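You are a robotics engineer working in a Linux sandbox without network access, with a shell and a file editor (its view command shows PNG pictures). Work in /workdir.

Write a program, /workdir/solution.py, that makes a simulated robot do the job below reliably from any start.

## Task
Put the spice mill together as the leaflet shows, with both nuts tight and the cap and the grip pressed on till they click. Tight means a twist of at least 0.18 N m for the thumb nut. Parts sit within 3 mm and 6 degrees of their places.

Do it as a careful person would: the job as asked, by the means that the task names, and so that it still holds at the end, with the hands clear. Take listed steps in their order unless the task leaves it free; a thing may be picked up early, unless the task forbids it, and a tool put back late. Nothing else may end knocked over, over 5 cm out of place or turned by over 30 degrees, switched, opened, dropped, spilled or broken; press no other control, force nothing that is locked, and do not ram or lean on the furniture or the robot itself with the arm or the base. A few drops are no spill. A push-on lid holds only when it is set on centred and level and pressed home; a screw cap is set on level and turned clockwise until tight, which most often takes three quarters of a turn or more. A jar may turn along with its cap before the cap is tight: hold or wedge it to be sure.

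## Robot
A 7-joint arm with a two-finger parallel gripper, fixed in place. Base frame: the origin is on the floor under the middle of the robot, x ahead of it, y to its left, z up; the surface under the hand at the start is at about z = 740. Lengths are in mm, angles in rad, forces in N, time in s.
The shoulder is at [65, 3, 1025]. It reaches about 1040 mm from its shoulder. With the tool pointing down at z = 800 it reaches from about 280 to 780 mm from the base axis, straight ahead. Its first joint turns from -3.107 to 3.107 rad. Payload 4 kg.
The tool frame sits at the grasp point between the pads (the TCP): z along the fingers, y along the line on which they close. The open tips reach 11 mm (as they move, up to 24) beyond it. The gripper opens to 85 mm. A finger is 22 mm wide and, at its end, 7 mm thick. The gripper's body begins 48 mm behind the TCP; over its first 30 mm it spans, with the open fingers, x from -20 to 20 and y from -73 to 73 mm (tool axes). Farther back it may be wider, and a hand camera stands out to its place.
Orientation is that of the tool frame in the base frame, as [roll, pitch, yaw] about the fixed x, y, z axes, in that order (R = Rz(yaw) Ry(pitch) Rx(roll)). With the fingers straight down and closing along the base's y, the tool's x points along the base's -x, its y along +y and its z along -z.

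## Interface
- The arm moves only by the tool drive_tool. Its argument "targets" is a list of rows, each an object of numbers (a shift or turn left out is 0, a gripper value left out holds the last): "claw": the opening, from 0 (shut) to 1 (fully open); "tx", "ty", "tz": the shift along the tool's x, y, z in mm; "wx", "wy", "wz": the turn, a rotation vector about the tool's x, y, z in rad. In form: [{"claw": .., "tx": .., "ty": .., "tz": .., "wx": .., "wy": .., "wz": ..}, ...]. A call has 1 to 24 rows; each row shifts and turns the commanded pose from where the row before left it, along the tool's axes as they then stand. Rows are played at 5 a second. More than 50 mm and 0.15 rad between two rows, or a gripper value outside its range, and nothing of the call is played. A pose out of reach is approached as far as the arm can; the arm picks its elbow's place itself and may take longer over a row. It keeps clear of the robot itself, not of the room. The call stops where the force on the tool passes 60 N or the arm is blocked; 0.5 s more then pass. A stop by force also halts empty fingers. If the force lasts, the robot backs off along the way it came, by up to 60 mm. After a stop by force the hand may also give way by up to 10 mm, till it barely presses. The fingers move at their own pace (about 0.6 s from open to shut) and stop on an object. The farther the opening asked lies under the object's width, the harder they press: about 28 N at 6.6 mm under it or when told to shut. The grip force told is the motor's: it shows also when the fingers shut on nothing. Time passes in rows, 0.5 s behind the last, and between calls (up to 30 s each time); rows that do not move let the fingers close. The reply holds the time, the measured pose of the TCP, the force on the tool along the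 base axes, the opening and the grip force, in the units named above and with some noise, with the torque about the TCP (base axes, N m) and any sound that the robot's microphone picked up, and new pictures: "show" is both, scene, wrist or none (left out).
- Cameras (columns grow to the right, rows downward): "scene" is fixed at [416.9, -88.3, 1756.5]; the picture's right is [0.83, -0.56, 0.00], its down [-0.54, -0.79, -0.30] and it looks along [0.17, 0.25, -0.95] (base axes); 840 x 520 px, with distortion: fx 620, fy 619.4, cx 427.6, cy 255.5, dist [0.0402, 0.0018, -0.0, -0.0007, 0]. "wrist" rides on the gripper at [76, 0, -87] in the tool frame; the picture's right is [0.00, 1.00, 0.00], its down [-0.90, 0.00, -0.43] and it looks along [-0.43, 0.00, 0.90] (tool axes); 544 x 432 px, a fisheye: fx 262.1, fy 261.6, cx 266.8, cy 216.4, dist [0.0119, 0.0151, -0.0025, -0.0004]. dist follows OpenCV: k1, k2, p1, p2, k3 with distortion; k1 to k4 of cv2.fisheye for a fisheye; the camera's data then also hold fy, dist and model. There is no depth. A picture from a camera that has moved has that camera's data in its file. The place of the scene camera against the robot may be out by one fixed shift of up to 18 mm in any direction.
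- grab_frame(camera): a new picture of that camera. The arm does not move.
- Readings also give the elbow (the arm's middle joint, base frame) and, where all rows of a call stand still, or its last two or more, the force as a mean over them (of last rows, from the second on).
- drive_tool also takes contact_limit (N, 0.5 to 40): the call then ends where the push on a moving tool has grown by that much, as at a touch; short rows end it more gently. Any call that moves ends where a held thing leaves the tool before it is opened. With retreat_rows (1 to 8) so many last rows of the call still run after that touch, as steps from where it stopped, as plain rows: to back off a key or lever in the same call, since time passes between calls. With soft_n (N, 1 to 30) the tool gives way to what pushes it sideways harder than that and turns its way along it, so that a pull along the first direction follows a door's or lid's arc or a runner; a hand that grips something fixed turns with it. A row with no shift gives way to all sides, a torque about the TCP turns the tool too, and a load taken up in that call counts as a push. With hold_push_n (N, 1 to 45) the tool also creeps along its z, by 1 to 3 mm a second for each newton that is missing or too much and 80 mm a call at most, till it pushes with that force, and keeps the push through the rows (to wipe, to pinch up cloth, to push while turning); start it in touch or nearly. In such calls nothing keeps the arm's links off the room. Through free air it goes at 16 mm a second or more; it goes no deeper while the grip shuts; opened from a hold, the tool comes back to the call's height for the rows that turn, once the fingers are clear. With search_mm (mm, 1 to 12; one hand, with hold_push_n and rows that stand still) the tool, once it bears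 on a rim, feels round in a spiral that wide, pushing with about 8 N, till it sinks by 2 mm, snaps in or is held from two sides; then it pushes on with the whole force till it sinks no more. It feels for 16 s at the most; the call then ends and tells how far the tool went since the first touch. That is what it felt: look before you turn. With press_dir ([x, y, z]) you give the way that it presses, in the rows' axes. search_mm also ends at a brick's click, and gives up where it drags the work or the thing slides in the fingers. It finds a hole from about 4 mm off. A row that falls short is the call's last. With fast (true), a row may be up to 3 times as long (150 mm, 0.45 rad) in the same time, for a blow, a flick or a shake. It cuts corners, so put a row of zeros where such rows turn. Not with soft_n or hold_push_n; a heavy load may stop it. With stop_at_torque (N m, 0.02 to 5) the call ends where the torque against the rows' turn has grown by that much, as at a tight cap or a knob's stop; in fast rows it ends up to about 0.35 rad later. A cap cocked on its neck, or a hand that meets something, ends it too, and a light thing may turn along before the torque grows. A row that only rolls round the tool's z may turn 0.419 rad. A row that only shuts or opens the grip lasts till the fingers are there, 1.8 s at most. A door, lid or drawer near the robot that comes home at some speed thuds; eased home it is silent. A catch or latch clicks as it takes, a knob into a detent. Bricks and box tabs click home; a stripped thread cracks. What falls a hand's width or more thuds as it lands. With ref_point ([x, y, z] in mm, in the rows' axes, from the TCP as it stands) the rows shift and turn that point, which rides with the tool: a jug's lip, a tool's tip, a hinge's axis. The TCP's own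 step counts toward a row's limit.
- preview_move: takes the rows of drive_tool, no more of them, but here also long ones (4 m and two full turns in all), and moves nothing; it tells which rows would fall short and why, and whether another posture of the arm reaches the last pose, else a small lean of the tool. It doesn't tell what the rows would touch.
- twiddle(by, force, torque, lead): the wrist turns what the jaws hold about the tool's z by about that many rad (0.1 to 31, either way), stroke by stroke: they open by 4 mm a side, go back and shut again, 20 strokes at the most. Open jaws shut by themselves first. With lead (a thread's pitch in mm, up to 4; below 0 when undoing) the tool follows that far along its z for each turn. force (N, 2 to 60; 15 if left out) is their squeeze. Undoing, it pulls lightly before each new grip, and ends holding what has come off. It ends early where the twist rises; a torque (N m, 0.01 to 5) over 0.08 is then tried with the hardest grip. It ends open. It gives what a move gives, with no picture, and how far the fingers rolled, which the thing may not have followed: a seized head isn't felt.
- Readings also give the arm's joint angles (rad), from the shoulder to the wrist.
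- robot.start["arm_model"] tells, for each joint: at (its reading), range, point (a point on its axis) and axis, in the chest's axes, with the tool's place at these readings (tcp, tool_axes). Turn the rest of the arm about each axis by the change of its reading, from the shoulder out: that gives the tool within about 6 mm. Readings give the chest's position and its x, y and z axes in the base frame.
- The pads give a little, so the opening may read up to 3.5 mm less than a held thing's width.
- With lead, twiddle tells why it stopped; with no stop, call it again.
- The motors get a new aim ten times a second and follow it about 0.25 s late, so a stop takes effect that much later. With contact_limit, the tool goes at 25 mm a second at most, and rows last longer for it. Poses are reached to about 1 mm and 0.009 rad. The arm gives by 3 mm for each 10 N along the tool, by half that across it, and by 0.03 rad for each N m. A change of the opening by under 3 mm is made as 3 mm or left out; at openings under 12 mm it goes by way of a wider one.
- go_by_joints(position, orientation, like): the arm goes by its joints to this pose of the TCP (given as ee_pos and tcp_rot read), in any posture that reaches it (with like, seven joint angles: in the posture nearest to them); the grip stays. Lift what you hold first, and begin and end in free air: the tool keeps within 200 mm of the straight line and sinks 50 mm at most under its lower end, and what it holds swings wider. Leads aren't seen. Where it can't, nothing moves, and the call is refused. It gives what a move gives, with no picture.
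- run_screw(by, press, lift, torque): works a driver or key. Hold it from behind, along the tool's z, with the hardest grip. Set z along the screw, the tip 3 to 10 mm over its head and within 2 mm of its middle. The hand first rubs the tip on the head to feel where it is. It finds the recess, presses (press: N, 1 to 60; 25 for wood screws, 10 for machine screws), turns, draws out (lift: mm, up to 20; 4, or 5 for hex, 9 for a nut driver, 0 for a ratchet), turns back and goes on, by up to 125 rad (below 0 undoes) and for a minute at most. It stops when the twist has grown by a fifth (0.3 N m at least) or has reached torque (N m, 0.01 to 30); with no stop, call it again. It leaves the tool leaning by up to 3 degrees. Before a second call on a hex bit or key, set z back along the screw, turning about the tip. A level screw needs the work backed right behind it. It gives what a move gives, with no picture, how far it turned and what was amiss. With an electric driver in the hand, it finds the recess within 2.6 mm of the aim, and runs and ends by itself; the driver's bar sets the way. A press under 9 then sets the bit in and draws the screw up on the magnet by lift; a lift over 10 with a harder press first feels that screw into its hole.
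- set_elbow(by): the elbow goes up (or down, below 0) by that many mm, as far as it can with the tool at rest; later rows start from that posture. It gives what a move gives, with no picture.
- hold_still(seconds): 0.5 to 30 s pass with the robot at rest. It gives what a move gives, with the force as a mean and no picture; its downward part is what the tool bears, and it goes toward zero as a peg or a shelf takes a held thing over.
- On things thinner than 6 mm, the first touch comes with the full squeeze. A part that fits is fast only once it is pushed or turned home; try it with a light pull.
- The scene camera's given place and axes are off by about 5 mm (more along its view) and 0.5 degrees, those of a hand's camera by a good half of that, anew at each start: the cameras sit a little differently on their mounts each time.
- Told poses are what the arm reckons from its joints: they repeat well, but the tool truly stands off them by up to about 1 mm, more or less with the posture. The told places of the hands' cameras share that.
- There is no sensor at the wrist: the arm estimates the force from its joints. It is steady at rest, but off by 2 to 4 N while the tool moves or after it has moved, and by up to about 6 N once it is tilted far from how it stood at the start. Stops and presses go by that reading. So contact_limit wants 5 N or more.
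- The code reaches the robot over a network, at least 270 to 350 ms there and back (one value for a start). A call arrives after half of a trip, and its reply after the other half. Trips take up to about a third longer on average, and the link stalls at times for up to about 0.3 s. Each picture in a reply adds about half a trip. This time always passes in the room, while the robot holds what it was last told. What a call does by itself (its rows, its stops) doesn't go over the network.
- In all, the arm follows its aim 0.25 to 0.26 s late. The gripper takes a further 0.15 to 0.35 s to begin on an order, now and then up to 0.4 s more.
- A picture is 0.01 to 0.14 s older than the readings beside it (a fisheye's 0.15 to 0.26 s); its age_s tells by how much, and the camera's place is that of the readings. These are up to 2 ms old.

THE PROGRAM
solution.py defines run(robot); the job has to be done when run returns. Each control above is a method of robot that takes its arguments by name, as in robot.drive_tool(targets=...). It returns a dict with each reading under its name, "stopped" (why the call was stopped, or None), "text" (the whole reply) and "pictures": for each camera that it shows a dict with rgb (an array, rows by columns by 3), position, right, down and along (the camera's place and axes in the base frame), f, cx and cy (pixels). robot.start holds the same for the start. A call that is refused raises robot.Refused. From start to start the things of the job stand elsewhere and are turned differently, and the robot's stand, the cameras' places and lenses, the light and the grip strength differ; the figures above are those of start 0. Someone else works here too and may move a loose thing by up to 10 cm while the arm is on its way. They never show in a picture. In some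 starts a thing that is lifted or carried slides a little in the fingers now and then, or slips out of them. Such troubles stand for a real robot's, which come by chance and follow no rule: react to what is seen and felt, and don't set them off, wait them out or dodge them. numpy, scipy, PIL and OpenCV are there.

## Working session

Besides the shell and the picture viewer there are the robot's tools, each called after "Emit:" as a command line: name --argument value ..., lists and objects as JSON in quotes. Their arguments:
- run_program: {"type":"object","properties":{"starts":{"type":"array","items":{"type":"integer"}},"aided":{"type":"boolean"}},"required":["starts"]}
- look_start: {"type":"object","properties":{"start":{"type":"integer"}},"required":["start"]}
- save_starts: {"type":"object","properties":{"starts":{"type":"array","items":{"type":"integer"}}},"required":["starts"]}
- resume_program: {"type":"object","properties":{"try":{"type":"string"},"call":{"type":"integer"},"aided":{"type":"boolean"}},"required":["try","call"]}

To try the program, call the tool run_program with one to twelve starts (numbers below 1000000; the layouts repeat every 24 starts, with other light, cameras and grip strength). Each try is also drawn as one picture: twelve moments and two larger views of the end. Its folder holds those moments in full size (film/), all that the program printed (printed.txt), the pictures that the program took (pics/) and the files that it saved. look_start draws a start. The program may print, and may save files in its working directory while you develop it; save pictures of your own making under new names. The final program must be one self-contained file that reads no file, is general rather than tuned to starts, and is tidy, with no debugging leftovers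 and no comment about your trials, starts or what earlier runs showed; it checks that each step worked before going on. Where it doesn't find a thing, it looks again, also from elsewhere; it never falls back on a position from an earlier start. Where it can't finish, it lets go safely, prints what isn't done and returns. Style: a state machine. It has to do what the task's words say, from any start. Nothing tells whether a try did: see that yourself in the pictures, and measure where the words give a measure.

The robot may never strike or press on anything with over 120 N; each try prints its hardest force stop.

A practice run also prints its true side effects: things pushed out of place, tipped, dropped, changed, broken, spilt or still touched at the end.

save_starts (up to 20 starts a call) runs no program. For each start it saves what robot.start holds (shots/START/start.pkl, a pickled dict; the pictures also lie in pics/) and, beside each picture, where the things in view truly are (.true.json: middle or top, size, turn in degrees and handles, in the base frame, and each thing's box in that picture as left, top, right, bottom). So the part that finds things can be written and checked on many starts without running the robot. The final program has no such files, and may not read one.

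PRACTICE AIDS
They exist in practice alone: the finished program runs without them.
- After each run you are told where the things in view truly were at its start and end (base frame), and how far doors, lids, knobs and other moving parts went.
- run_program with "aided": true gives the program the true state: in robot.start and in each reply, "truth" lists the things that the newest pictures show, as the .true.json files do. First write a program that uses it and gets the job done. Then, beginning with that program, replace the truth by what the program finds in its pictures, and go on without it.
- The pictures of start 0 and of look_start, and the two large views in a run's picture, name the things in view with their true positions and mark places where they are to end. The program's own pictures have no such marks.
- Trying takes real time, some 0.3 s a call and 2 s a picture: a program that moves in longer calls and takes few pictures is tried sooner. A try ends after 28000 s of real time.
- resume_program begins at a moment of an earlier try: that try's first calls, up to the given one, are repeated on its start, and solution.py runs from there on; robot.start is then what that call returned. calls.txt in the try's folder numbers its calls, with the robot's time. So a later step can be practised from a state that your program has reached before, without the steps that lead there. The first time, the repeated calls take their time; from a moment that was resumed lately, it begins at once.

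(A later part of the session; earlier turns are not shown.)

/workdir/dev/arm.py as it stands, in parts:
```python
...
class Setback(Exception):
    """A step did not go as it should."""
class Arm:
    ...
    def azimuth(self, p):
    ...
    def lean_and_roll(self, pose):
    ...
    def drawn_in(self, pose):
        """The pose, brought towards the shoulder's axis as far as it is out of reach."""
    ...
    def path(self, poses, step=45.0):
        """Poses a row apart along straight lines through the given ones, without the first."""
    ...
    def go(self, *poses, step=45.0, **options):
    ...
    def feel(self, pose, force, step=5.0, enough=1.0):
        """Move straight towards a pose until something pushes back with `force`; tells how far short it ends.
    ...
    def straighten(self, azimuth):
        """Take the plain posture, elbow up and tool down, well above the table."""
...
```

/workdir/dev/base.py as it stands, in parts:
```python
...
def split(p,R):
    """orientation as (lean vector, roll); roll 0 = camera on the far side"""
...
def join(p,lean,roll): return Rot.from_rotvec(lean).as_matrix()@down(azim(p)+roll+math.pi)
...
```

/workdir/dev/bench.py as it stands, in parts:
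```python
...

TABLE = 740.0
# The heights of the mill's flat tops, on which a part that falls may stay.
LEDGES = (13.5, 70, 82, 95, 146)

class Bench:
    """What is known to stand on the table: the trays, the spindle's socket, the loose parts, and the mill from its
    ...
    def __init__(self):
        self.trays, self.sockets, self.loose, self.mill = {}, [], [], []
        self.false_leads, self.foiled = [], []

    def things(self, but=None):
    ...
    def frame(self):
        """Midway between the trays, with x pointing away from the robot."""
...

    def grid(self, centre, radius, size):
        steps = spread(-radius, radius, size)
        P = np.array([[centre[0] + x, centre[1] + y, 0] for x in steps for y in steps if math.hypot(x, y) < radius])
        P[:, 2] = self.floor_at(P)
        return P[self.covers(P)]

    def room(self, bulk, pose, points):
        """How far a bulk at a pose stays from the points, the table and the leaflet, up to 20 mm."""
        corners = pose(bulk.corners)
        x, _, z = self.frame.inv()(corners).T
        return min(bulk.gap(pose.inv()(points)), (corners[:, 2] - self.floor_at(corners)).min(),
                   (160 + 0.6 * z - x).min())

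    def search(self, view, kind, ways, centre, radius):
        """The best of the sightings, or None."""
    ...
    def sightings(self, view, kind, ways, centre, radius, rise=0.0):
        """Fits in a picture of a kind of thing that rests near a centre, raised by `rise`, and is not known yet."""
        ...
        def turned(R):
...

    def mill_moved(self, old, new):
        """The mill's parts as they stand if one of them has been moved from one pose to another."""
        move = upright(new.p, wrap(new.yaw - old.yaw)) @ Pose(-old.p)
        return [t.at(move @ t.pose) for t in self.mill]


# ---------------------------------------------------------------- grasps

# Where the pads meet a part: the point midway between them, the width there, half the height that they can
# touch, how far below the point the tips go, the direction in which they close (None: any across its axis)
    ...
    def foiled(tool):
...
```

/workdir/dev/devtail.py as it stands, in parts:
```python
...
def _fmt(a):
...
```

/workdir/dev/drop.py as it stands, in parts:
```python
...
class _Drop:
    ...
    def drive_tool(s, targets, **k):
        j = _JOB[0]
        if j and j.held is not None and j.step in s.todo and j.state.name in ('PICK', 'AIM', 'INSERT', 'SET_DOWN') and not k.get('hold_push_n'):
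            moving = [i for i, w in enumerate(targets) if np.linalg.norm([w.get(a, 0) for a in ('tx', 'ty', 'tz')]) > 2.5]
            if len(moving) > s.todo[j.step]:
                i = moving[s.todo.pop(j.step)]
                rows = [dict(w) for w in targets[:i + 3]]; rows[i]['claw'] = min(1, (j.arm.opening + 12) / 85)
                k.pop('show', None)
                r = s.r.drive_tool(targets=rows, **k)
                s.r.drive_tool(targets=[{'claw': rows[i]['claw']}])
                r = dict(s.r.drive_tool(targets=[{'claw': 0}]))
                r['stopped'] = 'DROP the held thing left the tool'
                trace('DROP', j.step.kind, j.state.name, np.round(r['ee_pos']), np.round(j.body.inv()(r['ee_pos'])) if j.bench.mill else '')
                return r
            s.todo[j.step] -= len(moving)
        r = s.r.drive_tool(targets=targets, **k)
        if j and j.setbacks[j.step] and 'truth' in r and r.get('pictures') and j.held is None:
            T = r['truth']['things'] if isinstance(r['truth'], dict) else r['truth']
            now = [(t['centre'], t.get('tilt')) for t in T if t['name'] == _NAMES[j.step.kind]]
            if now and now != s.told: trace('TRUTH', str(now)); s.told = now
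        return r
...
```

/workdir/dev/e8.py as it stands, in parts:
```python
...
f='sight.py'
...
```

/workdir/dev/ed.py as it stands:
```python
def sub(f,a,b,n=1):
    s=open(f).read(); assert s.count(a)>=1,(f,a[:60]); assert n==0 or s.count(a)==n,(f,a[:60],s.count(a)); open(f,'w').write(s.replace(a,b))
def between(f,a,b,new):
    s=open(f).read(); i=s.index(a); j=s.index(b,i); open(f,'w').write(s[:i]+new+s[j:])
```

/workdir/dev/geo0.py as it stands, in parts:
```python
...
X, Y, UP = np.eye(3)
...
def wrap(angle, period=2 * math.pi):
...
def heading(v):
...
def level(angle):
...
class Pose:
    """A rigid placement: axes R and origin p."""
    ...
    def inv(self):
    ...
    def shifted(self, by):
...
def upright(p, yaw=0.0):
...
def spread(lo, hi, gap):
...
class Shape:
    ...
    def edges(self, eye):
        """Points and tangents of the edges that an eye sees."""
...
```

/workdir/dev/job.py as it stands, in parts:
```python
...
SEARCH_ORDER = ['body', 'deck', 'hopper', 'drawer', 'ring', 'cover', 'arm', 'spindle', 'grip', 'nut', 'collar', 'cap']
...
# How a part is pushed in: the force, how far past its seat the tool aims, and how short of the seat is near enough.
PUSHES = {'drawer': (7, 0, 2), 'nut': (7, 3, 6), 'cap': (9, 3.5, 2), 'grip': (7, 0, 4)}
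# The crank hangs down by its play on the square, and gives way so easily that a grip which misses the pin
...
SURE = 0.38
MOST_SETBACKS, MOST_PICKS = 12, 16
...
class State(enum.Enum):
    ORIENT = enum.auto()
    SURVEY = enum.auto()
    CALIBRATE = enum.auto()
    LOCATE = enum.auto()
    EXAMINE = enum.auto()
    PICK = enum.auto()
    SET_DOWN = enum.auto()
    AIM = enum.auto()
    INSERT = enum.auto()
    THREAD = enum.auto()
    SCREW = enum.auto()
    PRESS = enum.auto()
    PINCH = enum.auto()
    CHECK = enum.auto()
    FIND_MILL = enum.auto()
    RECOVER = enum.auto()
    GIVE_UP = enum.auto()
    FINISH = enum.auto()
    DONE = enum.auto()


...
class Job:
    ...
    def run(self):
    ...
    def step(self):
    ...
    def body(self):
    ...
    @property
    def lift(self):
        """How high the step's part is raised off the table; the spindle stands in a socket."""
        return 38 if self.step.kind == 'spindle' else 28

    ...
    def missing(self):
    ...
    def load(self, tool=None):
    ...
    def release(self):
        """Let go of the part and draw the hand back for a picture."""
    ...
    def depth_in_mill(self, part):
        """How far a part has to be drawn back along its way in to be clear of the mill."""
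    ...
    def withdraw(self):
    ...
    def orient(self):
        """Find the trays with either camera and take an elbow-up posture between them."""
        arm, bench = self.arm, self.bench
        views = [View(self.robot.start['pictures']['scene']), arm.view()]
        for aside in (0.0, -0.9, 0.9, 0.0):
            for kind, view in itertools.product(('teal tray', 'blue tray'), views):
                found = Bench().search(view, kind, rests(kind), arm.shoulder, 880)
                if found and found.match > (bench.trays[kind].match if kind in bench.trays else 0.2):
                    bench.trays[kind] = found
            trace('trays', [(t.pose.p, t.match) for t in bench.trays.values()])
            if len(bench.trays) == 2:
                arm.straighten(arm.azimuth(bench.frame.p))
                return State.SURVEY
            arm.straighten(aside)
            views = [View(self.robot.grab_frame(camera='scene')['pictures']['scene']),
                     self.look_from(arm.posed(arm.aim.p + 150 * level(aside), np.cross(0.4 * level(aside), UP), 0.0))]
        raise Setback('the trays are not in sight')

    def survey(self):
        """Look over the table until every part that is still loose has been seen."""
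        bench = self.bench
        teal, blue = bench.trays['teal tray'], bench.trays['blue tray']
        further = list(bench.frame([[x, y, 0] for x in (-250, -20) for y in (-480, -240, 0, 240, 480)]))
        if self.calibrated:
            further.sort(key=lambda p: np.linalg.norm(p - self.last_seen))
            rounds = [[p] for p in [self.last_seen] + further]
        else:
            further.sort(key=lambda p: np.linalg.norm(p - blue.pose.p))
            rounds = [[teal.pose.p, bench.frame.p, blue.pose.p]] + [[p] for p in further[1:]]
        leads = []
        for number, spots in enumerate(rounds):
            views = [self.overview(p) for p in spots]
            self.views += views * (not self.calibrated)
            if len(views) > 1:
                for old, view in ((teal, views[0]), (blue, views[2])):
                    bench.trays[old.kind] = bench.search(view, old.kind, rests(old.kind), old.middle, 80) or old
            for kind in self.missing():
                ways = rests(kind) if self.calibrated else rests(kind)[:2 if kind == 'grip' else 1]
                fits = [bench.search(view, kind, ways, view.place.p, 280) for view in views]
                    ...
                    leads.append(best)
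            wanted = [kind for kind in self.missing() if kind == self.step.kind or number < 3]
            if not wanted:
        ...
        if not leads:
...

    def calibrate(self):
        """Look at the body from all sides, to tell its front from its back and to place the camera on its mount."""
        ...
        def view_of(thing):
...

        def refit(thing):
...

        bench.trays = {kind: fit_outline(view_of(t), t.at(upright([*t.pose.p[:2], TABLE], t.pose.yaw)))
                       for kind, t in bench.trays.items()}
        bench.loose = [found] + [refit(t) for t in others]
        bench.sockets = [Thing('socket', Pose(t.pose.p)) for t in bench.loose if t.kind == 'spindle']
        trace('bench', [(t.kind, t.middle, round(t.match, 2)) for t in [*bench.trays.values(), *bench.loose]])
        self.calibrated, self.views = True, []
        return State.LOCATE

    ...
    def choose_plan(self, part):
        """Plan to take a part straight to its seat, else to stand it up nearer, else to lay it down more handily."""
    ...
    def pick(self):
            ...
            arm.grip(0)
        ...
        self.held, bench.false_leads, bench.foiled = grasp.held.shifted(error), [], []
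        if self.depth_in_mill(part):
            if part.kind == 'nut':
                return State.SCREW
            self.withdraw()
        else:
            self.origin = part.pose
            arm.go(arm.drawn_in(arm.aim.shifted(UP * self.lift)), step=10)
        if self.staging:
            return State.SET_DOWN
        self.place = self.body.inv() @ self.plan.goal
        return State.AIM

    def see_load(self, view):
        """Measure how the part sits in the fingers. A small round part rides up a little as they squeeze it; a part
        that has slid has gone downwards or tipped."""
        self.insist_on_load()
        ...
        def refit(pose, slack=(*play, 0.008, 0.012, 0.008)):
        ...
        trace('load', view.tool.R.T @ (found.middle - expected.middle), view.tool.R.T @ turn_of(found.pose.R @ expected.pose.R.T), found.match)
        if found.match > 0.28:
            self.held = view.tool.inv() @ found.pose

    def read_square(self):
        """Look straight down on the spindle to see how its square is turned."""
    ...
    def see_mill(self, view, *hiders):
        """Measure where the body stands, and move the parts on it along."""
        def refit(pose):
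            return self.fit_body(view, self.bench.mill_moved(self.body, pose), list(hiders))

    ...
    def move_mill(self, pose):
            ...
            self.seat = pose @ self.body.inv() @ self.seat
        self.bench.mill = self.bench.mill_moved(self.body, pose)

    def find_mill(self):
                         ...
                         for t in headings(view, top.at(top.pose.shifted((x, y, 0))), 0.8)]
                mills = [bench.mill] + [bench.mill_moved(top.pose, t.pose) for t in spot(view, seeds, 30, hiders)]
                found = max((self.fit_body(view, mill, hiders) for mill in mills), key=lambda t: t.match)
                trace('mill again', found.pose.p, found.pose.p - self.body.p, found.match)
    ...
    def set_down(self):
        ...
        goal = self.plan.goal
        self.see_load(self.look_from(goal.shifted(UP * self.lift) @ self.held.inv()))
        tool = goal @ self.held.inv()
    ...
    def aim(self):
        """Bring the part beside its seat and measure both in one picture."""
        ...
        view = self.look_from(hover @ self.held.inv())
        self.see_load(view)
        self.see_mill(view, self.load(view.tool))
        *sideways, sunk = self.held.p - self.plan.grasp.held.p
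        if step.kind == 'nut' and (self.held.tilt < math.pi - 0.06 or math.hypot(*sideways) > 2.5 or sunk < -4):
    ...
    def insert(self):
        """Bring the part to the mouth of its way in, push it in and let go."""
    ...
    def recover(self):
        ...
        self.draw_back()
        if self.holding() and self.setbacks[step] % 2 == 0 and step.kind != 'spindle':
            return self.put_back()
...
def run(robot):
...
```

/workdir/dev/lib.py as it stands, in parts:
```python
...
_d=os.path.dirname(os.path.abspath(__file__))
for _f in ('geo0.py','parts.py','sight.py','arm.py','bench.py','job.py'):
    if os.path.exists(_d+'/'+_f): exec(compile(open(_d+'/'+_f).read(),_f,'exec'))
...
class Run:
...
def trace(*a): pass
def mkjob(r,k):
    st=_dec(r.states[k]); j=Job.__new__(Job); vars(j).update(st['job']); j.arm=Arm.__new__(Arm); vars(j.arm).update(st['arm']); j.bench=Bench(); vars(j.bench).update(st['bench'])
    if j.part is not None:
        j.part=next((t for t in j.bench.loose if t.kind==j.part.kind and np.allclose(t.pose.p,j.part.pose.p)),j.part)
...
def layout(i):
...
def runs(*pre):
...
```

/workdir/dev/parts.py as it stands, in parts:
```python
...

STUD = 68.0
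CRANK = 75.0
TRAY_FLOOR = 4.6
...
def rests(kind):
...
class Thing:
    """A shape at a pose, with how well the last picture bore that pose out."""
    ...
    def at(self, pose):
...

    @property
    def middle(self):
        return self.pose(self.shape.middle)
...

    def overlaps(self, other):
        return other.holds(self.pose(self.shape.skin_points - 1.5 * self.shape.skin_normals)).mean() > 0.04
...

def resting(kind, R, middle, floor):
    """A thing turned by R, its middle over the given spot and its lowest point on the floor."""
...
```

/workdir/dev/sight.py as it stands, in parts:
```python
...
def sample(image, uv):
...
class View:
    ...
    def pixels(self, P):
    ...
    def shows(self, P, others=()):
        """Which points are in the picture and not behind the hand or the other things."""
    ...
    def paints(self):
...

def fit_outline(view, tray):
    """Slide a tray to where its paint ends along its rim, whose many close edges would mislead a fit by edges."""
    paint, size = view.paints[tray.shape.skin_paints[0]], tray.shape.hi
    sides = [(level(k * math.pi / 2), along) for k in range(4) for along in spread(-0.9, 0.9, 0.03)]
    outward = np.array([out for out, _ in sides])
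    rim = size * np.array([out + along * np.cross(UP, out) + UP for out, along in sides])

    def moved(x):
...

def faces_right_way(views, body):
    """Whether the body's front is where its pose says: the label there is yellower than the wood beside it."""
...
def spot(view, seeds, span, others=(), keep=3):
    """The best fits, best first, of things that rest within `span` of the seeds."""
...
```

```bash
cd /workdir/dev; cat > e5.py <<'E'
from ed import *
sub('bench.py',"TABLE = 740.0\n","")
sub('parts.py',"STUD = 68.0\n","TABLE = 740.0\nSTUD = 68.0\n")
between('sight.py',"def fit_outline(view, tray):","def faces_right_way",'''def outline_match(view, tray):
    """How clearly a tray's paint ends where its rim should be, from 0 to 1."""
    sides = [(level(k * math.pi / 2), along) for k in range(4) for along in spread(-0.9, 0.9, 0.03)]
    outward = np.array([out for out, _ in sides])
    rim = tray.shape.hi * np.array([out + along * np.cross(UP, out) + UP for out, along in sides])
    inner, outer = (tray.pose(rim + by * outward) for by in (-2, 2))
    paint, shown = view.paints[tray.shape.skin_paints[0]], view.shows(outer)
    contrast = sample(paint, view.pixels(inner)) - sample(paint, view.pixels(outer))
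    return float(contrast @ shown / max(shown.sum(), len(sides) / 3))


def fit_outline(view, tray):
    """Slide a tray to where its paint ends along its rim, whose many close edges would mislead a fit by edges."""
    def placed(x):
        return tray.at(upright([*(tray.pose.p[:2] + x[:2]), TABLE], tray.pose.yaw + x[2] / tray.shape.hi[1]))

    best = minimize(lambda x: -outline_match(view, placed(x)), np.zeros(3), method='Nelder-Mead',
                    options={'initial_simplex': 4 * np.eye(4, 3), 'xatol': 0.1, 'fatol': 1e-3})
    return Thing(tray.kind, placed(best.x).pose, -best.fun)


''')
sub('sight.py',"""    sides = [(level(k * math.pi / 2), along) for k in range(4) for along in spread(-0.9, 0.9, 0.03)]
    outward = np.array([out for out, _ in sides])
    rim = tray.shape.hi * np.array([out + along * np.cross(UP, out) + UP for out, along in sides])
    inner,""","""    outward = np.array([X, Y, -X, -Y]).repeat(60, axis=0)
    along = np.tile(np.linspace(-0.9, 0.9, 60), 4)[:, None]
    rim = tray.shape.hi * (outward + along * np.cross(UP, outward) + UP)
    inner,""")
sub('sight.py',"len(sides) / 3","len(rim) / 3")
sub('parts.py',"""def resting(kind, R, middle, floor):""","""def carried(things, old, new):
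    \"\"\"The things as they stand once what bears them has been slid over the table from one pose to another.\"\"\"
    move = upright(new.p, wrap(new.yaw - old.yaw)) @ Pose(-old.p)
    return [t.at(move @ t.pose) for t in things]


def resting(kind, R, middle, floor):""")
between('bench.py',"    def mill_moved(self","\n\n# ---------------------------------------------------------------- grasps","""    def follow_trays(self, view):
        \"\"\"See whether a tray has been moved; what stands on it has then gone along.\"\"\"
        for kind, old in self.trays.items():
            stays = fit_outline(view, old).match
            if stays > 0.5 or view.shows(old.points).mean() < 0.5:
                continue
            fits = [fit_outline(view, t) for t in self.sightings(view, kind, rests(kind), old.middle, 130)]
            new = max(fits, key=lambda t: t.match, default=None)
            trace('tray', kind, stays, new and (new.match, new.pose.p - old.pose.p))
            if new and new.match > max(2 * stays, 0.35):
                pose = upright(new.pose.p, old.pose.yaw + wrap(new.pose.yaw - old.pose.yaw, math.pi))
                self.trays[kind] = old.at(pose)
                for things in (self.loose, self.sockets):
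                    things[:] = [carried([t], old.pose, pose)[0] if old.spans(t.middle) else t for t in things]
""")
sub('parts.py',"""    def overlaps(self, other):""","""    def spans(self, P):
        \"\"\"Whether points lie over this flat thing.\"\"\"
        return np.all(abs((np.asarray(P)[..., :2] - self.pose.p[:2]) @ self.pose.R[:2, :2]) < self.shape.hi[:2], axis=-1)

    def overlaps(self, other):""")
between('bench.py',"    @property\n    def frame(self):","    def grid(self","""    def set_frame(self):
        \"\"\"Put the table's frame midway between the trays, with x pointing away from the robot.\"\"\"
        a, b = (t.pose.p for t in self.trays.values())
        ahead = np.cross(a - b, UP)
        self.frame = upright([*(a + b)[:2] / 2, TABLE], heading(ahead * (ahead @ a)))

    @property
    def depth(self):
        \"\"\"How far along the frame's x the table is known to be free; the leaflet leans back from there.\"\"\"
        return max(160, *(self.frame.inv()(t.pose.p)[0] + 120 for t in self.trays.values()))

    def floor_at(self, P):
        return TABLE + TRAY_FLOOR * np.any([t.spans(P) for t in self.trays.values()], axis=0)

    def covers(self, P):
        \"\"\"Whether points lie over the part of the table that is worked on, in front of the leaflet.\"\"\"
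        if self.frame is None:
            return (P[..., 0] > 0) & (np.linalg.norm(P[..., :2], axis=-1) > 350)
        x, y, _ = np.moveaxis(self.frame.inv()(P), -1, 0)
        return (x > -420) & (x < self.depth - 5) & (abs(y) < 620)

""")
sub('bench.py',"(160 + 0.6 * z - x).min())","(self.depth + 0.6 * z - x).min())")
sub('bench.py',"        self.false_leads, self.foiled = [], []\n","        self.frame, self.false_leads, self.foiled = None, [], []\n")
sub('job.py',"""                arm.straighten(arm.azimuth(bench.frame.p))
""","""                bench.set_frame()
                arm.straighten(arm.azimuth(bench.frame.p))
""")
sub('job.py',"""            if len(views) > 1:
                for old, view in ((teal, views[0]), (blue, views[2])):
                    bench.trays[old.kind] = bench.search(view, old.kind, rests(old.kind), old.middle, 80) or old
""","""            if self.calibrated:
                bench.follow_trays(views[0])
            elif len(views) > 1:
                for old, view in ((teal, views[0]), (blue, views[2])):
                    bench.trays[old.kind] = bench.search(view, old.kind, rests(old.kind), old.middle, 80) or old
                bench.set_frame()
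""")
sub('job.py',"""        bench.trays = {kind: fit_outline(view_of(t), t.at(upright([*t.pose.p[:2], TABLE], t.pose.yaw)))
                       for kind, t in bench.trays.items()}
""","""        bench.trays = {kind: fit_outline(view_of(tray), tray) for kind, tray in bench.trays.items()}
        bench.set_frame()
""")
sub('job.py',"self.bench.mill_moved(self.body, pose), list(hiders))","carried(self.bench.mill, self.body, pose), list(hiders))")
sub('job.py',"self.bench.mill = self.bench.mill_moved(self.body, pose)","self.bench.mill = carried(self.bench.mill, self.body, pose)")
sub('job.py',"""                mills = [bench.mill] + [bench.mill_moved(top.pose, t.pose) for t in spot(view, seeds, 30, hiders)]
""","""                mills = [carried(bench.mill, top.pose, t.pose) for t in [top] + spot(view, seeds, 30, hiders)]
""")
sub('job.py',"""        if self.depth_in_mill(part):
            if part.kind == 'nut':
                return State.SCREW
            self.withdraw()
        else:
            self.origin = part.pose
            arm.go(arm.drawn_in(arm.aim.shifted(UP * self.lift)), step=10)
        if self.staging:
            return State.SET_DOWN
        self.place = self.body.inv() @ self.plan.goal
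        return State.AIM
""","""        return State.SCREW if part.kind == 'nut' and self.depth_in_mill(part) else State.LIFT

    def lift(self):
        \"\"\"Take the part out of the mill, out of its socket, or off the table.\"\"\"
        arm, part = self.arm, self.part
        if self.depth_in_mill(part):
            self.withdraw()
        else:
            self.origin = part.pose
            if part.kind == 'spindle' and part.pose.tilt < 0.3:
                self.unplug()
            else:
                arm.go(arm.drawn_in(arm.aim.shifted(UP * self.headroom)), step=10)
        if self.staging:
            return State.SET_DOWN
        self.place = self.body.inv() @ self.plan.goal
        return State.AIM

    def unplug(self):
        \"\"\"Ease the spindle out of its socket with a twist; if it jams and the tray comes along, put both back.\"\"\"
        arm, start, axis = self.arm, self.arm.aim, self.part.pose.p
        tray = fit_outline(arm.view(), self.bench.trays['teal tray'])
        eased = [start.turned(UP * 0.1 * math.sin(k * math.pi / 3), axis).shifted(UP * 1.25 * k) for k in range(1, 13)]
        arm.run(eased + arm.path([eased[-1], arm.drawn_in(start.shifted(UP * self.headroom))], 10), still=2)
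        trace('unplug', tray.match, outline_match(arm.view(), tray), tray.pose.p - self.bench.trays['teal tray'].pose.p)
        if outline_match(arm.view(), tray) < 0.5 * tray.match - 0.05 * self.setbacks[self.step]:
            arm.feel(start, 9, 2.5)
            self.bench.foiled.append(self.plan.grasp.tool)
            self.release()
            raise Setback('it sticks in its socket')
""")
sub('job.py',"    def lift(self):\n        \"\"\"How high","    def headroom(self):\n        \"\"\"How high")
sub('job.py',"goal.shifted(UP * self.lift)","goal.shifted(UP * self.headroom)")
sub('job.py',"    PICK = enum.auto()\n","    PICK = enum.auto()\n    LIFT = enum.auto()\n")
sub('job.py',"""        if found.match > 0.28:
            self.held = view.tool.inv() @ found.pose
""","""        if found.match > 0.28:
            self.held = view.tool.inv() @ found.pose
        return found.match > 0.28
""")
sub('job.py',"""        \"\"\"Measure how the part sits in the fingers. A small round part rides up a little as they squeeze it; a part
        that has slid has gone downwards or tipped.\"\"\"""","""        \"\"\"Measure how the part sits in the fingers; tells whether it was made out. A small round part rides up a
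        little as they squeeze it; a part that has slid has gone downwards or tipped.\"\"\"""")
sub('job.py',"""        self.see_load(view)
        self.see_mill(view, self.load(view.tool))
""","""        if not self.see_load(view) and self.setbacks[step] < MOST_SETBACKS / 2:
            raise Setback('it cannot be made out in the fingers')
        self.see_mill(view, self.load(view.tool))
""")
sub('job.py',"self.setbacks[step] % 2 == 0 and step.kind != 'spindle':","self.setbacks[step] % (4 if step.kind == 'spindle' else 2) == 0:")
sub('job.py',"PUSHES = {'drawer': (7, 0, 2), 'nut'","PUSHES = {'drawer': (7, 0, 2), 'spindle': (9, 3.5, 6.5), 'nut'")
sub('lib.py',"    if j.part is not None:","    if j.bench.frame is None and len(j.bench.trays)==2: j.bench.set_frame()\n    if j.part is not None:")
sub('drop.py',"('PICK', 'AIM',","('LIFT', 'AIM',")
E
python e5.py; python mk.py; awk 'length>120 && !/^ *trace\(/' geo0.py parts.py sight.py arm.py bench.py job.py
cat > t56.py <<'E'
from lib import *
import lib,sys
from multiprocessing import Pool
def one(name):
    r=Run(name); ks=list(r.states); out=[]
    for i,k in enumerate(ks[:-1]):
        if k[1]!='SURVEY' or k[0]<10: continue
        ns=sorted(n for n in r.files if k[0]<n<=ks[i+1][0])
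        for n in ns[:3]:
            j=mkjob(r,k); v=r.view(n); t0=time.time(); L=[]
            lib.trace=lambda *a:L.append(' '.join(_fmt(x) for x in a))
            s=['%.2f(%.1f)'%(fit_outline(v,t).match,v.shows(t.points).mean()) for t in j.bench.trays.values()]
            j.bench.follow_trays(v); out.append('%s %d %s %s %.1fs'%(name,n,s,L,time.time()-t0))
    return out
from lib import _fmt
if __name__=='__main__':
    for o in Pool(2).map(one,runs(*sys.argv[1:])): print('\n'.join(o[:9]),end='\n'*bool(o))
E
python t56.py 029 030 031 032
```

```text
        return np.all(abs((np.asarray(P)[..., :2] - self.pose.p[:2]) @ self.pose.R[:2, :2]) < self.shape.hi[:2], axis=-1)
029_start239 46 ['0.99(0.9)', '0.82(0.4)'] [] 0.2s
030_start248 183 ['0.00(0.2)', '0.98(0.9)'] [] 0.2s
031_start252 235 ['0.00(0.0)', '0.92(0.8)'] [] 0.1s
031_start253 83 ['0.10(0.2)', '0.94(0.8)'] [] 0.2s
031_start255 146 ['0.88(0.4)', '0.96(1.0)'] [] 0.2s
031_start256 21 ['0.82(0.9)', '0.75(0.9)'] [] 0.2s
031_start258 48 ['0.98(0.9)', '0.32(0.1)'] [] 0.2s
032_start261 103 ['0.54(0.4)', '0.95(1.0)'] [] 0.2s
032_start261 104 ['0.65(0.2)', '0.95(1.0)'] [] 0.2s
032_start261 105 ['0.38(1.0)', '0.78(1.0)'] ['tray teal tray 0.38 (0.89, [10.25  4.83  0.  ])'] 1.1s
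032_start265 26 ['0.99(0.5)', '0.97(0.6)'] [] 0.2s
032_start265 27 ['0.48(0.1)', '0.87(0.2)'] [] 0.1s
032_start265 28 ['0.84(0.9)', '0.73(1.0)'] [] 0.2s
032_start265 97 ['0.02(0.5)', '0.93(0.7)'] ['tray teal tray 0.02 (0.70, [ 36.14 -81.12   0.  ])'] 0.9s
032_start265 124 ['0.00(0.2)', '0.96(0.5)'] [] 0.1s
032_start265 163 ['0.04(0.9)', '0.23(0.1)'] ['tray teal tray 0.04 (0.60, [ 37.22 -83.36   0.  ])'] 1.4s
032_start265 206 ['0.03(1.0)', '0.00(0.0)'] ['tray teal tray 0.03 (0.57, [ 36.59 -82.24   0.  ])'] 0.9s
032_start265 207 ['0.03(1.0)', '0.55(0.2)'] ['tray teal tray 0.03 (0.54, [ 35.25 -82.97   0.  ])'] 1.0s
032_start266 43 ['0.03(0.8)', '0.17(0.2)'] ['tray teal tray 0.03 (0.99, [69.24 50.93  0.  ])'] 1.0s
032_start266 44 ['0.02(1.0)', '0.56(0.3)'] ['tray teal tray 0.02 (0.98, [68.19 50.95  0.  ])'] 0.9s
032_start266 45 ['0.28(0.6)', '0.00(0.0)'] ['tray teal tray 0.28 (0.95, [68.99 51.9   0.  ])'] 0.9s
032_start266 56 ['0.27(0.8)', '0.19(0.2)'] ['tray teal tray 0.27 (0.99, [69.22 50.75  0.  ])'] 1.0s
032_start266 57 ['0.17(1.0)', '0.56(0.3)'] ['tray teal tray 0.17 (0.98, [68.16 51.06  0.  ])'] 1.0s
032_start266 58 ['0.05(0.6)', '0.00(0.0)'] ['tray teal tray 0.05 (0.94, [69.12 51.32  0.  ])'] 0.9s
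032_start266 72 ['0.27(0.8)', '0.19(0.2)'] ['tray teal tray 0.27 (0.99, [69.52 51.    0.  ])'] 1.0s
032_start266 73 ['0.16(1.0)', '0.58(0.3)'] ['tray teal tray 0.16 (0.98, [68.44 51.44  0.  ])'] 0.9s
032_start266 74 ['0.29(0.6)', '0.00(0.0)'] ['tray teal tray 0.29 (0.94, [69.68 51.67  0.  ])'] 0.9s
032_start267 146 ['0.99(0.7)', '0.66(0.4)'] [] 0.2s
```

```bash
cd /workdir/dev; cat > e6.py <<'E'
from ed import *
sub('parts.py',"""        return np.all(abs((np.asarray(P)[..., :2] - self.pose.p[:2]) @ self.pose.R[:2, :2]) < self.shape.hi[:2], axis=-1)
""","""        offsets = (np.asarray(P)[..., :2] - self.pose.p[:2]) @ self.pose.R[:2, :2]
        return np.all(abs(offsets) < self.shape.hi[:2], axis=-1)
""")
sub('bench.py',"""            if new and new.match > max(2 * stays, 0.35):
""","""            if new and new.match > max(2 * stays, 0.35) and np.linalg.norm(new.pose.p - old.pose.p) > 15:
""")
E
python e6.py; cat > t57.py <<'E'
from lib import *
r=Run('032_start266'); k=[k for k in r.states if k[1]=='SURVEY' and k[0]>10][0]; j=mkjob(r,k); v=r.view(43); b=j.bench
b.follow_trays(v); print(b.depth,[(t.kind,t.middle) for t in b.loose])
t=b.search(v,'deck',rests('deck'),v.place.p,280); print(t.middle,t.match); b.loose.insert(0,t)
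j.arm.reading={'opening':85}
p,st=j.choose_plan(t); print(p.grasp.tool.p,j.arm.lean_and_roll(p.grasp.tool),p.opening,st)
E
python t57.py; python mk.py
```

```text
188.68731880514974 [('hopper', array([ 744.15, -220.1 ,  766.77])), ('ring', array([633.8 , 274.02, 754.63])), ('cover', array([ 653.92, -160.18,  749.72])), ('arm', array([ 493.34, -294.95,  751.01])), ('grip', array([ 574.95, -192.73,  758.63])), ('nut', array([637.24, 352.43, 751.83])), ('nut', array([720.43, 258.6 , 751.83])), ('collar', array([ 654.2 , -240.57,  749.44])), ('cap', array([ 654.3 , -300.74,  753.09]))]
[819.31 327.27 755.64] 0.9064155572361107
[811.9  277.66 766.92] (array([-0.02, -0.4 ,  0.  ]), -0.39859435415781075) 82 False
```

```bash
cd /workdir/dev; grep -E "search|bench|trays" ../runs/032_start266/trace.txt | head -24 | sed -E 's/ +/ /g' | cut -c1-420; for d in ../runs/03[012]*; do grep -m1 "bench" $d/trace.txt | grep -o -E "\((body|deck|hopper|drawer|ring|cover|arm|spindle|grip|nut|collar|cap), \[[^]]*\], [0-9.]+" | awk -v d=$d '{n++; if($NF<0.45) s=s" "$1$NF} END{ if(n!=13||s!="") print d,n,s}'; done
```

```text
[0] trays (([671.71 285.87 739.98], 0.67), ([ 675.78 -214.03 740.01], 0.52))
[4] search body ([664.29 35.99 791.4 ], 0.50, 0.00)
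[4] search deck ([747.44 271.82 755.29], 0.62, 0.00)
[4] search hopper ([ 742.76 -218.13 766.47], 0.53, 0.00)
[4] search drawer ([655.52 312.7 761.56], 0.54, 0.00)
[4] search ring ([567.18 218.97 754.53], 0.66, 0.00)
[4] search cover ([ 655.74 -160.77 749.49], 0.63, 0.00)
[4] search arm ([ 498.86 -287.53 750.96], 0.73, 0.00)
[4] search spindle ([ 806.22 -187.58 799.99], 0.38, 0.00)
[4] search grip ([ 579.01 -185.72 758.55], 0.76, 1.57)
[4] search nut ([570.25 294.21 751.81], 0.75, 0.00)
[4] search nut ([650.64 209.17 751.85], 0.65, 0.00)
[4] search collar ([ 655.87 -232.34 749.43], 0.84, 0.00)
[4] search cap ([ 655.6 -297.78 753.07], 0.75, 0.00)
[5] search spindle ([ 512.08 -489.73 800. ], 0.30, 0.00)
[6] search spindle ([384.37 -70.83 800. ], 0.00, 0.00)
[7] search spindle None
[13] bench ((teal tray, [657.28 279.28 746. ], 0.95), (blue tray, [ 651.61 -220.13 746. ], 0.86), (body, [662.7 35.16 791.65], 0.75), (deck, [749.86 275.51 755.66], 0.90), (hopper, [ 744.15 -220.1 766.77], 0.76), (drawer, [655.2 319.57 761.9 ], 0.72), (ring, [564.64 222.93 754.63], 0.85), (cover, [ 653.92 -160.18 749.72], 0.73), (arm, [ 493.34 -294.95 751.01], 0.77), (grip, [ 574.95 -192.73 758.63], 0.74), (nut, [567
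[43] search deck ([806.51 296.98 750.86], 0.07, 3.14)
[43] search spindle ([718.16 205.87 753.09], 0.32, 1.66)
[44] search deck ([572.16 25.22 845.84], 0.00, 3.14)
[44] search spindle ([758.6 278.6 753.1], 0.48, 1.66)
[45] search deck ([816.92 294.48 750.84], 0.16, 3.14)
[46] search deck ([551.22 20.23 820.87], 0.00, 3.14)
../runs/030_start247 13  (grip,0.36
../runs/032_start265 12 
../runs/032_start266 12 
```

```bash
cd /workdir/dev; grep -E "search|trays" ../runs/032_start265/trace.txt | head -18 | sed -E 's/ +/ /g' | cut -c1-120; cat > t58.py <<'E'
from lib import *
ims=[]
for name in ('032_start266','032_start265'):
    r=Run(name); print(sorted(r.files)[:8])
    for n in sorted(r.files)[:2]:
        d=cv2.imread(r.files[n][:-4]+'png'); ims.append(cv2.resize(d,None,fx=1.25,fy=1.25))
cv2.imwrite('m1.png',np.vstack([np.hstack(ims[:2]),np.hstack(ims[2:])]))
E
python t58.py
```

```text
[0] trays (([295.5 704.74 740.03], 0.50), ([688.44 308.92 740.03], 0.53))
[4] search body ([450.67 489.44 791.69], 0.69, 0.00)
[4] search deck ([349.39 774.86 755.66], 0.65, 0.00)
[4] search hopper ([739.79 383.17 766.73], 0.58, 0.00)
[4] search drawer ([255.98 732.28 761.65], 0.38, 0.00)
[4] search ring ([269.49 602.24 754.69], 0.78, 0.00)
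[4] search cover ([633.97 353.94 749.65], 0.73, 0.00)
[4] search arm ([581.44 285.49 755.62], 0.78, 0.00)
[4] search spindle ([332.64 662.44 804.59], 0.65, 0.00)
[4] search grip ([699. 223.39 758.62], 0.55, 1.57)
[4] search nut ([211.42 650.52 751.88], 0.75, 0.00)
[4] search nut ([165.28 692.58 751.84], 0.72, 0.00)
[4] search collar ([693.25 298.82 749.44], 0.82, 0.00)
[4] search cap ([736.33 261.03 753.11], 0.66, 0.00)
[5] search drawer None
[6] search drawer ([287.94 93.25 756.99], 0.11, 0.00)
[7] search drawer None
[26] search drawer ([391.97 188.56 774.35], 0.00, 1.57)
[2, 3, 4, 5, 6, 7, 8, 9]
[2, 3, 4, 5, 6, 7, 8, 9]
```

View /workdir/dev/m1.png

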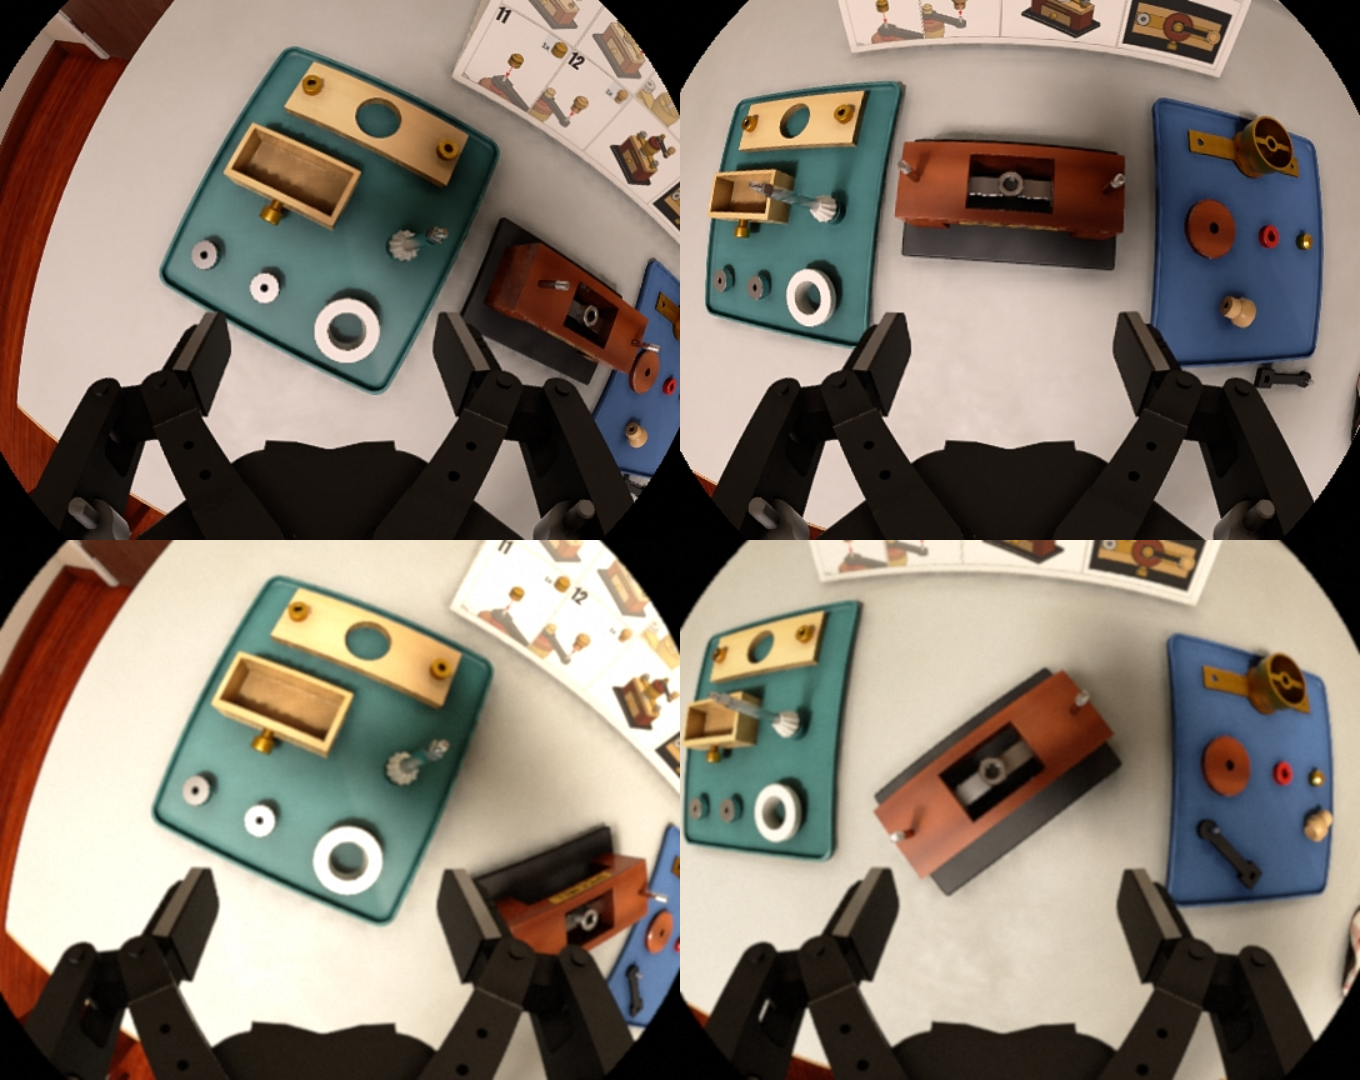

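```bash
cd /workdir/dev; cat > t59.py <<'E'
from lib import *
import sys
from multiprocessing import Pool
def one(name):
    r=Run(name); k=[k for k in r.states if k[1]=='LOCATE'][0]; j=mkjob(r,k); out={}
    T=layout(int(name.split('start')[1]))
    for cal in (0,1):
        vs=[r.view(n,j.arm.mount if cal else Pose()) for n in (2,3,4)]
        b=Bench(); b.trays=dict(j.bench.trays); b.set_frame(); res=[]
        for kind in [k for k in SEARCH_ORDER for _ in range(2 if k=='nut' else 1)]:
            ways=rests(kind)[:2 if kind=='grip' else 1]
            fits=[b.search(v,kind,ways,v.place.p,280) for v in vs]
            best=max(filter(None,fits),key=lambda t:t.match,default=None)
            ok=best and (kind not in T or min(np.linalg.norm(best.middle[:2]-t['centre'][:2]) for t in T[kind])<20)
            res.append((kind,best.match if best else 0,ok))
            if best and best.match>SURE: b.loose.append(best)
        out[cal]=res
    return name,out
if __name__=='__main__':
    R=Pool(2).map(one,runs(*sys.argv[1:]))
    for cal in (0,1):
        for i in range(13):
            m=np.array([o[cal][i][1] for _,o in R]); print(cal,R[0][1][cal][i][0],'median %.2f'%np.median(m),np.sort(m)[:3],'wrong:',[(n[-3:],round(o[cal][i][1],2)) for n,o in R if not o[cal][i][2]])
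E
time python t59.py 031 032
```

```text
0 body median 0.73 [0.43 0.51 0.51] wrong: []
0 deck median 0.85 [0.46 0.6  0.65] wrong: []
0 hopper median 0.70 [0.52 0.58 0.6 ] wrong: []
0 drawer median 0.71 [0.51 0.54 0.55] wrong: []
0 ring median 0.86 [0.66 0.72 0.73] wrong: []
0 cover median 0.75 [0.63 0.64 0.65] wrong: []
0 arm median 0.78 [0.57 0.67 0.72] wrong: []
0 spindle median 0.65 [0.46 0.55 0.59] wrong: [('266', np.float64(0.46))]
0 grip median 0.70 [0.06 0.54 0.55] wrong: [('257', np.float64(0.06))]
0 nut median 0.79 [0.73 0.75 0.75] wrong: []
0 nut median 0.75 [0.65 0.69 0.7 ] wrong: [('266', np.float64(0.65))]
0 collar median 0.88 [0.75 0.82 0.84] wrong: []
0 cap median 0.75 [0.66 0.71 0.74] wrong: []
1 body median 0.79 [0.67 0.71 0.72] wrong: []
1 deck median 0.88 [0.7  0.81 0.85] wrong: []
1 hopper median 0.72 [0.64 0.65 0.68] wrong: []
1 drawer median 0.72 [0.59 0.67 0.69] wrong: []
1 ring median 0.88 [0.8  0.81 0.85] wrong: []
1 cover median 0.76 [0.68 0.68 0.71] wrong: []
1 arm median 0.79 [0.6  0.72 0.75] wrong: []
1 spindle median 0.66 [0.56 0.58 0.61] wrong: []
1 grip median 0.70 [0.14 0.55 0.56] wrong: [('257', np.float64(0.14))]
1 nut median 0.80 [0.73 0.75 0.77] wrong: []
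1 nut median 0.75 [0.68 0.7  0.71] wrong: []
1 collar median 0.90 [0.78 0.81 0.86] wrong: []
1 cap median 0.76 [0.67 0.69 0.74] wrong: []
real	9m25.141s
user	18m20.949s
sys	0m4.257s
```

```bash
cd /workdir/dev; cat > e7.py <<'E'
from ed import *
between('job.py',"""            for kind in self.missing():
                ways = rests(kind) if""","            wanted = [kind for kind in self.missing()","""            leads += self.take_stock(views)
""")
sub('job.py',"""    def calibrate(self):""","""    def take_stock(self, views):
        \"\"\"Add the missing parts that the pictures show to the loose ones; tells of unsure sightings of the step's.\"\"\"
        bench, leads = self.bench, []
        for kind in self.missing():
            ways = rests(kind) if self.calibrated else rests(kind)[:2 if kind == 'grip' else 1]
            fits = [bench.search(view, kind, ways, view.place.p, 280) for view in views]
            best = max(filter(None, fits), key=lambda t: t.match, default=None)
            trace('search', kind, best and (best.middle, best.match, best.pose.tilt))
            if best and best.match > SURE + 0.12 * len(bench.false_leads):
                bench.loose.insert(0 if self.calibrated else len(bench.loose), best)
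            elif best and best.match > 0.2 and kind == self.step.kind and self.calibrated:
                leads.append(best)
        return leads

    def calibrate(self):""")
sub('job.py',"""        bench.loose = [found] + [refit(t) for t in others]
""","""        bench.loose = [found] + [refit(t) for t in others]
        if self.missing() or min(t.match for t in bench.loose) < 0.5:
            bench.loose = [found]
            self.take_stock(self.views)
""")
E
python e7.py; python mk.py; sed -n '/def survey/,/def workplaces/p' job.py
```

```text
    def survey(self):
        """Look over the table until every part that is still loose has been seen."""
        bench = self.bench
        teal, blue = bench.trays['teal tray'], bench.trays['blue tray']
        further = list(bench.frame([[x, y, 0] for x in (-250, -20) for y in (-480, -240, 0, 240, 480)]))
        if self.calibrated:
            further.sort(key=lambda p: np.linalg.norm(p - self.last_seen))
            rounds = [[p] for p in [self.last_seen] + further]
        else:
            further.sort(key=lambda p: np.linalg.norm(p - blue.pose.p))
            rounds = [[teal.pose.p, bench.frame.p, blue.pose.p]] + [[p] for p in further[1:]]
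        leads = []
        for number, spots in enumerate(rounds):
            views = [self.overview(p) for p in spots]
            self.views += views * (not self.calibrated)
            if self.calibrated:
                bench.follow_trays(views[0])
            elif len(views) > 1:
                for old, view in ((teal, views[0]), (blue, views[2])):
                    bench.trays[old.kind] = bench.search(view, old.kind, rests(old.kind), old.middle, 80) or old
                bench.set_frame()
            leads += self.take_stock(views)
            wanted = [kind for kind in self.missing() if kind == self.step.kind or number < 3]
            if not wanted:
                return State.LOCATE if self.calibrated else State.CALIBRATE
        if not leads:
            raise Setback('it is nowhere in sight')
        bench.loose.insert(0, max(leads, key=lambda t: t.match))
        return State.LOCATE

    def take_stock(self, views):
        """Add the missing parts that the pictures show to the loose ones; tells of unsure sightings of the step's."""
        bench, leads = self.bench, []
        for kind in self.missing():
            ways = rests(kind) if self.calibrated else rests(kind)[:2 if kind == 'grip' else 1]
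            fits = [bench.search(view, kind, ways, view.place.p, 280) for view in views]
            best = max(filter(None, fits), key=lambda t: t.match, default=None)
            trace('search', kind, best and (best.middle, best.match, best.pose.tilt))
            if best and best.match > SURE + 0.12 * len(bench.false_leads):
                bench.loose.insert(0 if self.calibrated else len(bench.loose), best)
            elif best and best.match > 0.2 and kind == self.step.kind and self.calibrated:
                leads.append(best)
        return leads

    def calibrate(self):
        """Look at the body from all sides, to tell its front from its back and to place the camera on its mount."""
        arm, bench = self.arm, self.bench
        body = next(t for t in bench.loose if t.kind == 'body')
        others, target = bench.things(but=body), body.pose((0, 0, 55))
        out = level(arm.azimuth(target))
        side = np.cross(UP, out)
        inward = body.pose.R[:, 1] * math.copysign(1, body.pose.R[:, 1] @ out)
        round_trip = [(-2.2, -0.3 * out), (-1.2, 0.3 * side), (0.0, 0.45 * out), (1.2, -0.3 * side), (2.2, 0.15 * out),
                      (np.clip(wrap(heading(-inward) - heading(out)), -2.1, 2.1), 0.25 * inward)]
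        views = [self.vantage(target, (195, 220, 250), [toward + extra * out for extra in (0, 0.15, 0.3, 0.5)], roll)
                 for roll, toward in sorted(round_trip, key=lambda stop: stop[0])]
        views = [view for view in views if view]
        arm.mount, found = fit_mount(views, body.at(upright([*body.pose.p[:2], TABLE], body.pose.yaw)), others)
        if not faces_right_way(views, found):
            arm.mount, found = fit_mount(views, found.at(found.pose.turned(UP * math.pi)), others)
        trace('mount', len(views), arm.mount.p, turn_of(arm.mount.R) * 1000, found.pose.p, math.degrees(found.pose.yaw), found.match)
        if found.match < SURE:
            bench.loose = others
            raise Setback('it is not where it was seen')
        for view in self.views:
            view.place = view.told @ arm.mount

        def view_of(thing):
            return min(self.views, key=lambda view: np.linalg.norm(view.place.p - thing.middle))

        def refit(thing):
            thing = resting(thing.kind, thing.pose.R, thing.middle, bench.floor_at(thing.middle))
            better = spot(view_of(thing), [thing], 8, keep=1)[0]
            return better if better.match > 0.25 else thing

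        bench.trays = {kind: fit_outline(view_of(tray), tray) for kind, tray in bench.trays.items()}
        bench.set_frame()
        bench.loose = [found] + [refit(t) for t in others]
        if self.missing() or min(t.match for t in bench.loose) < 0.5:
            bench.loose = [found]
            self.take_stock(self.views)
        bench.sockets = [Thing('socket', Pose(t.pose.p)) for t in bench.loose if t.kind == 'spindle']
        trace('bench', [(t.kind, t.middle, round(t.match, 2)) for t in [*bench.trays.values(), *bench.loose]])
        self.calibrated, self.views = True, []
        return State.LOCATE

    def workplaces(self, body):
```

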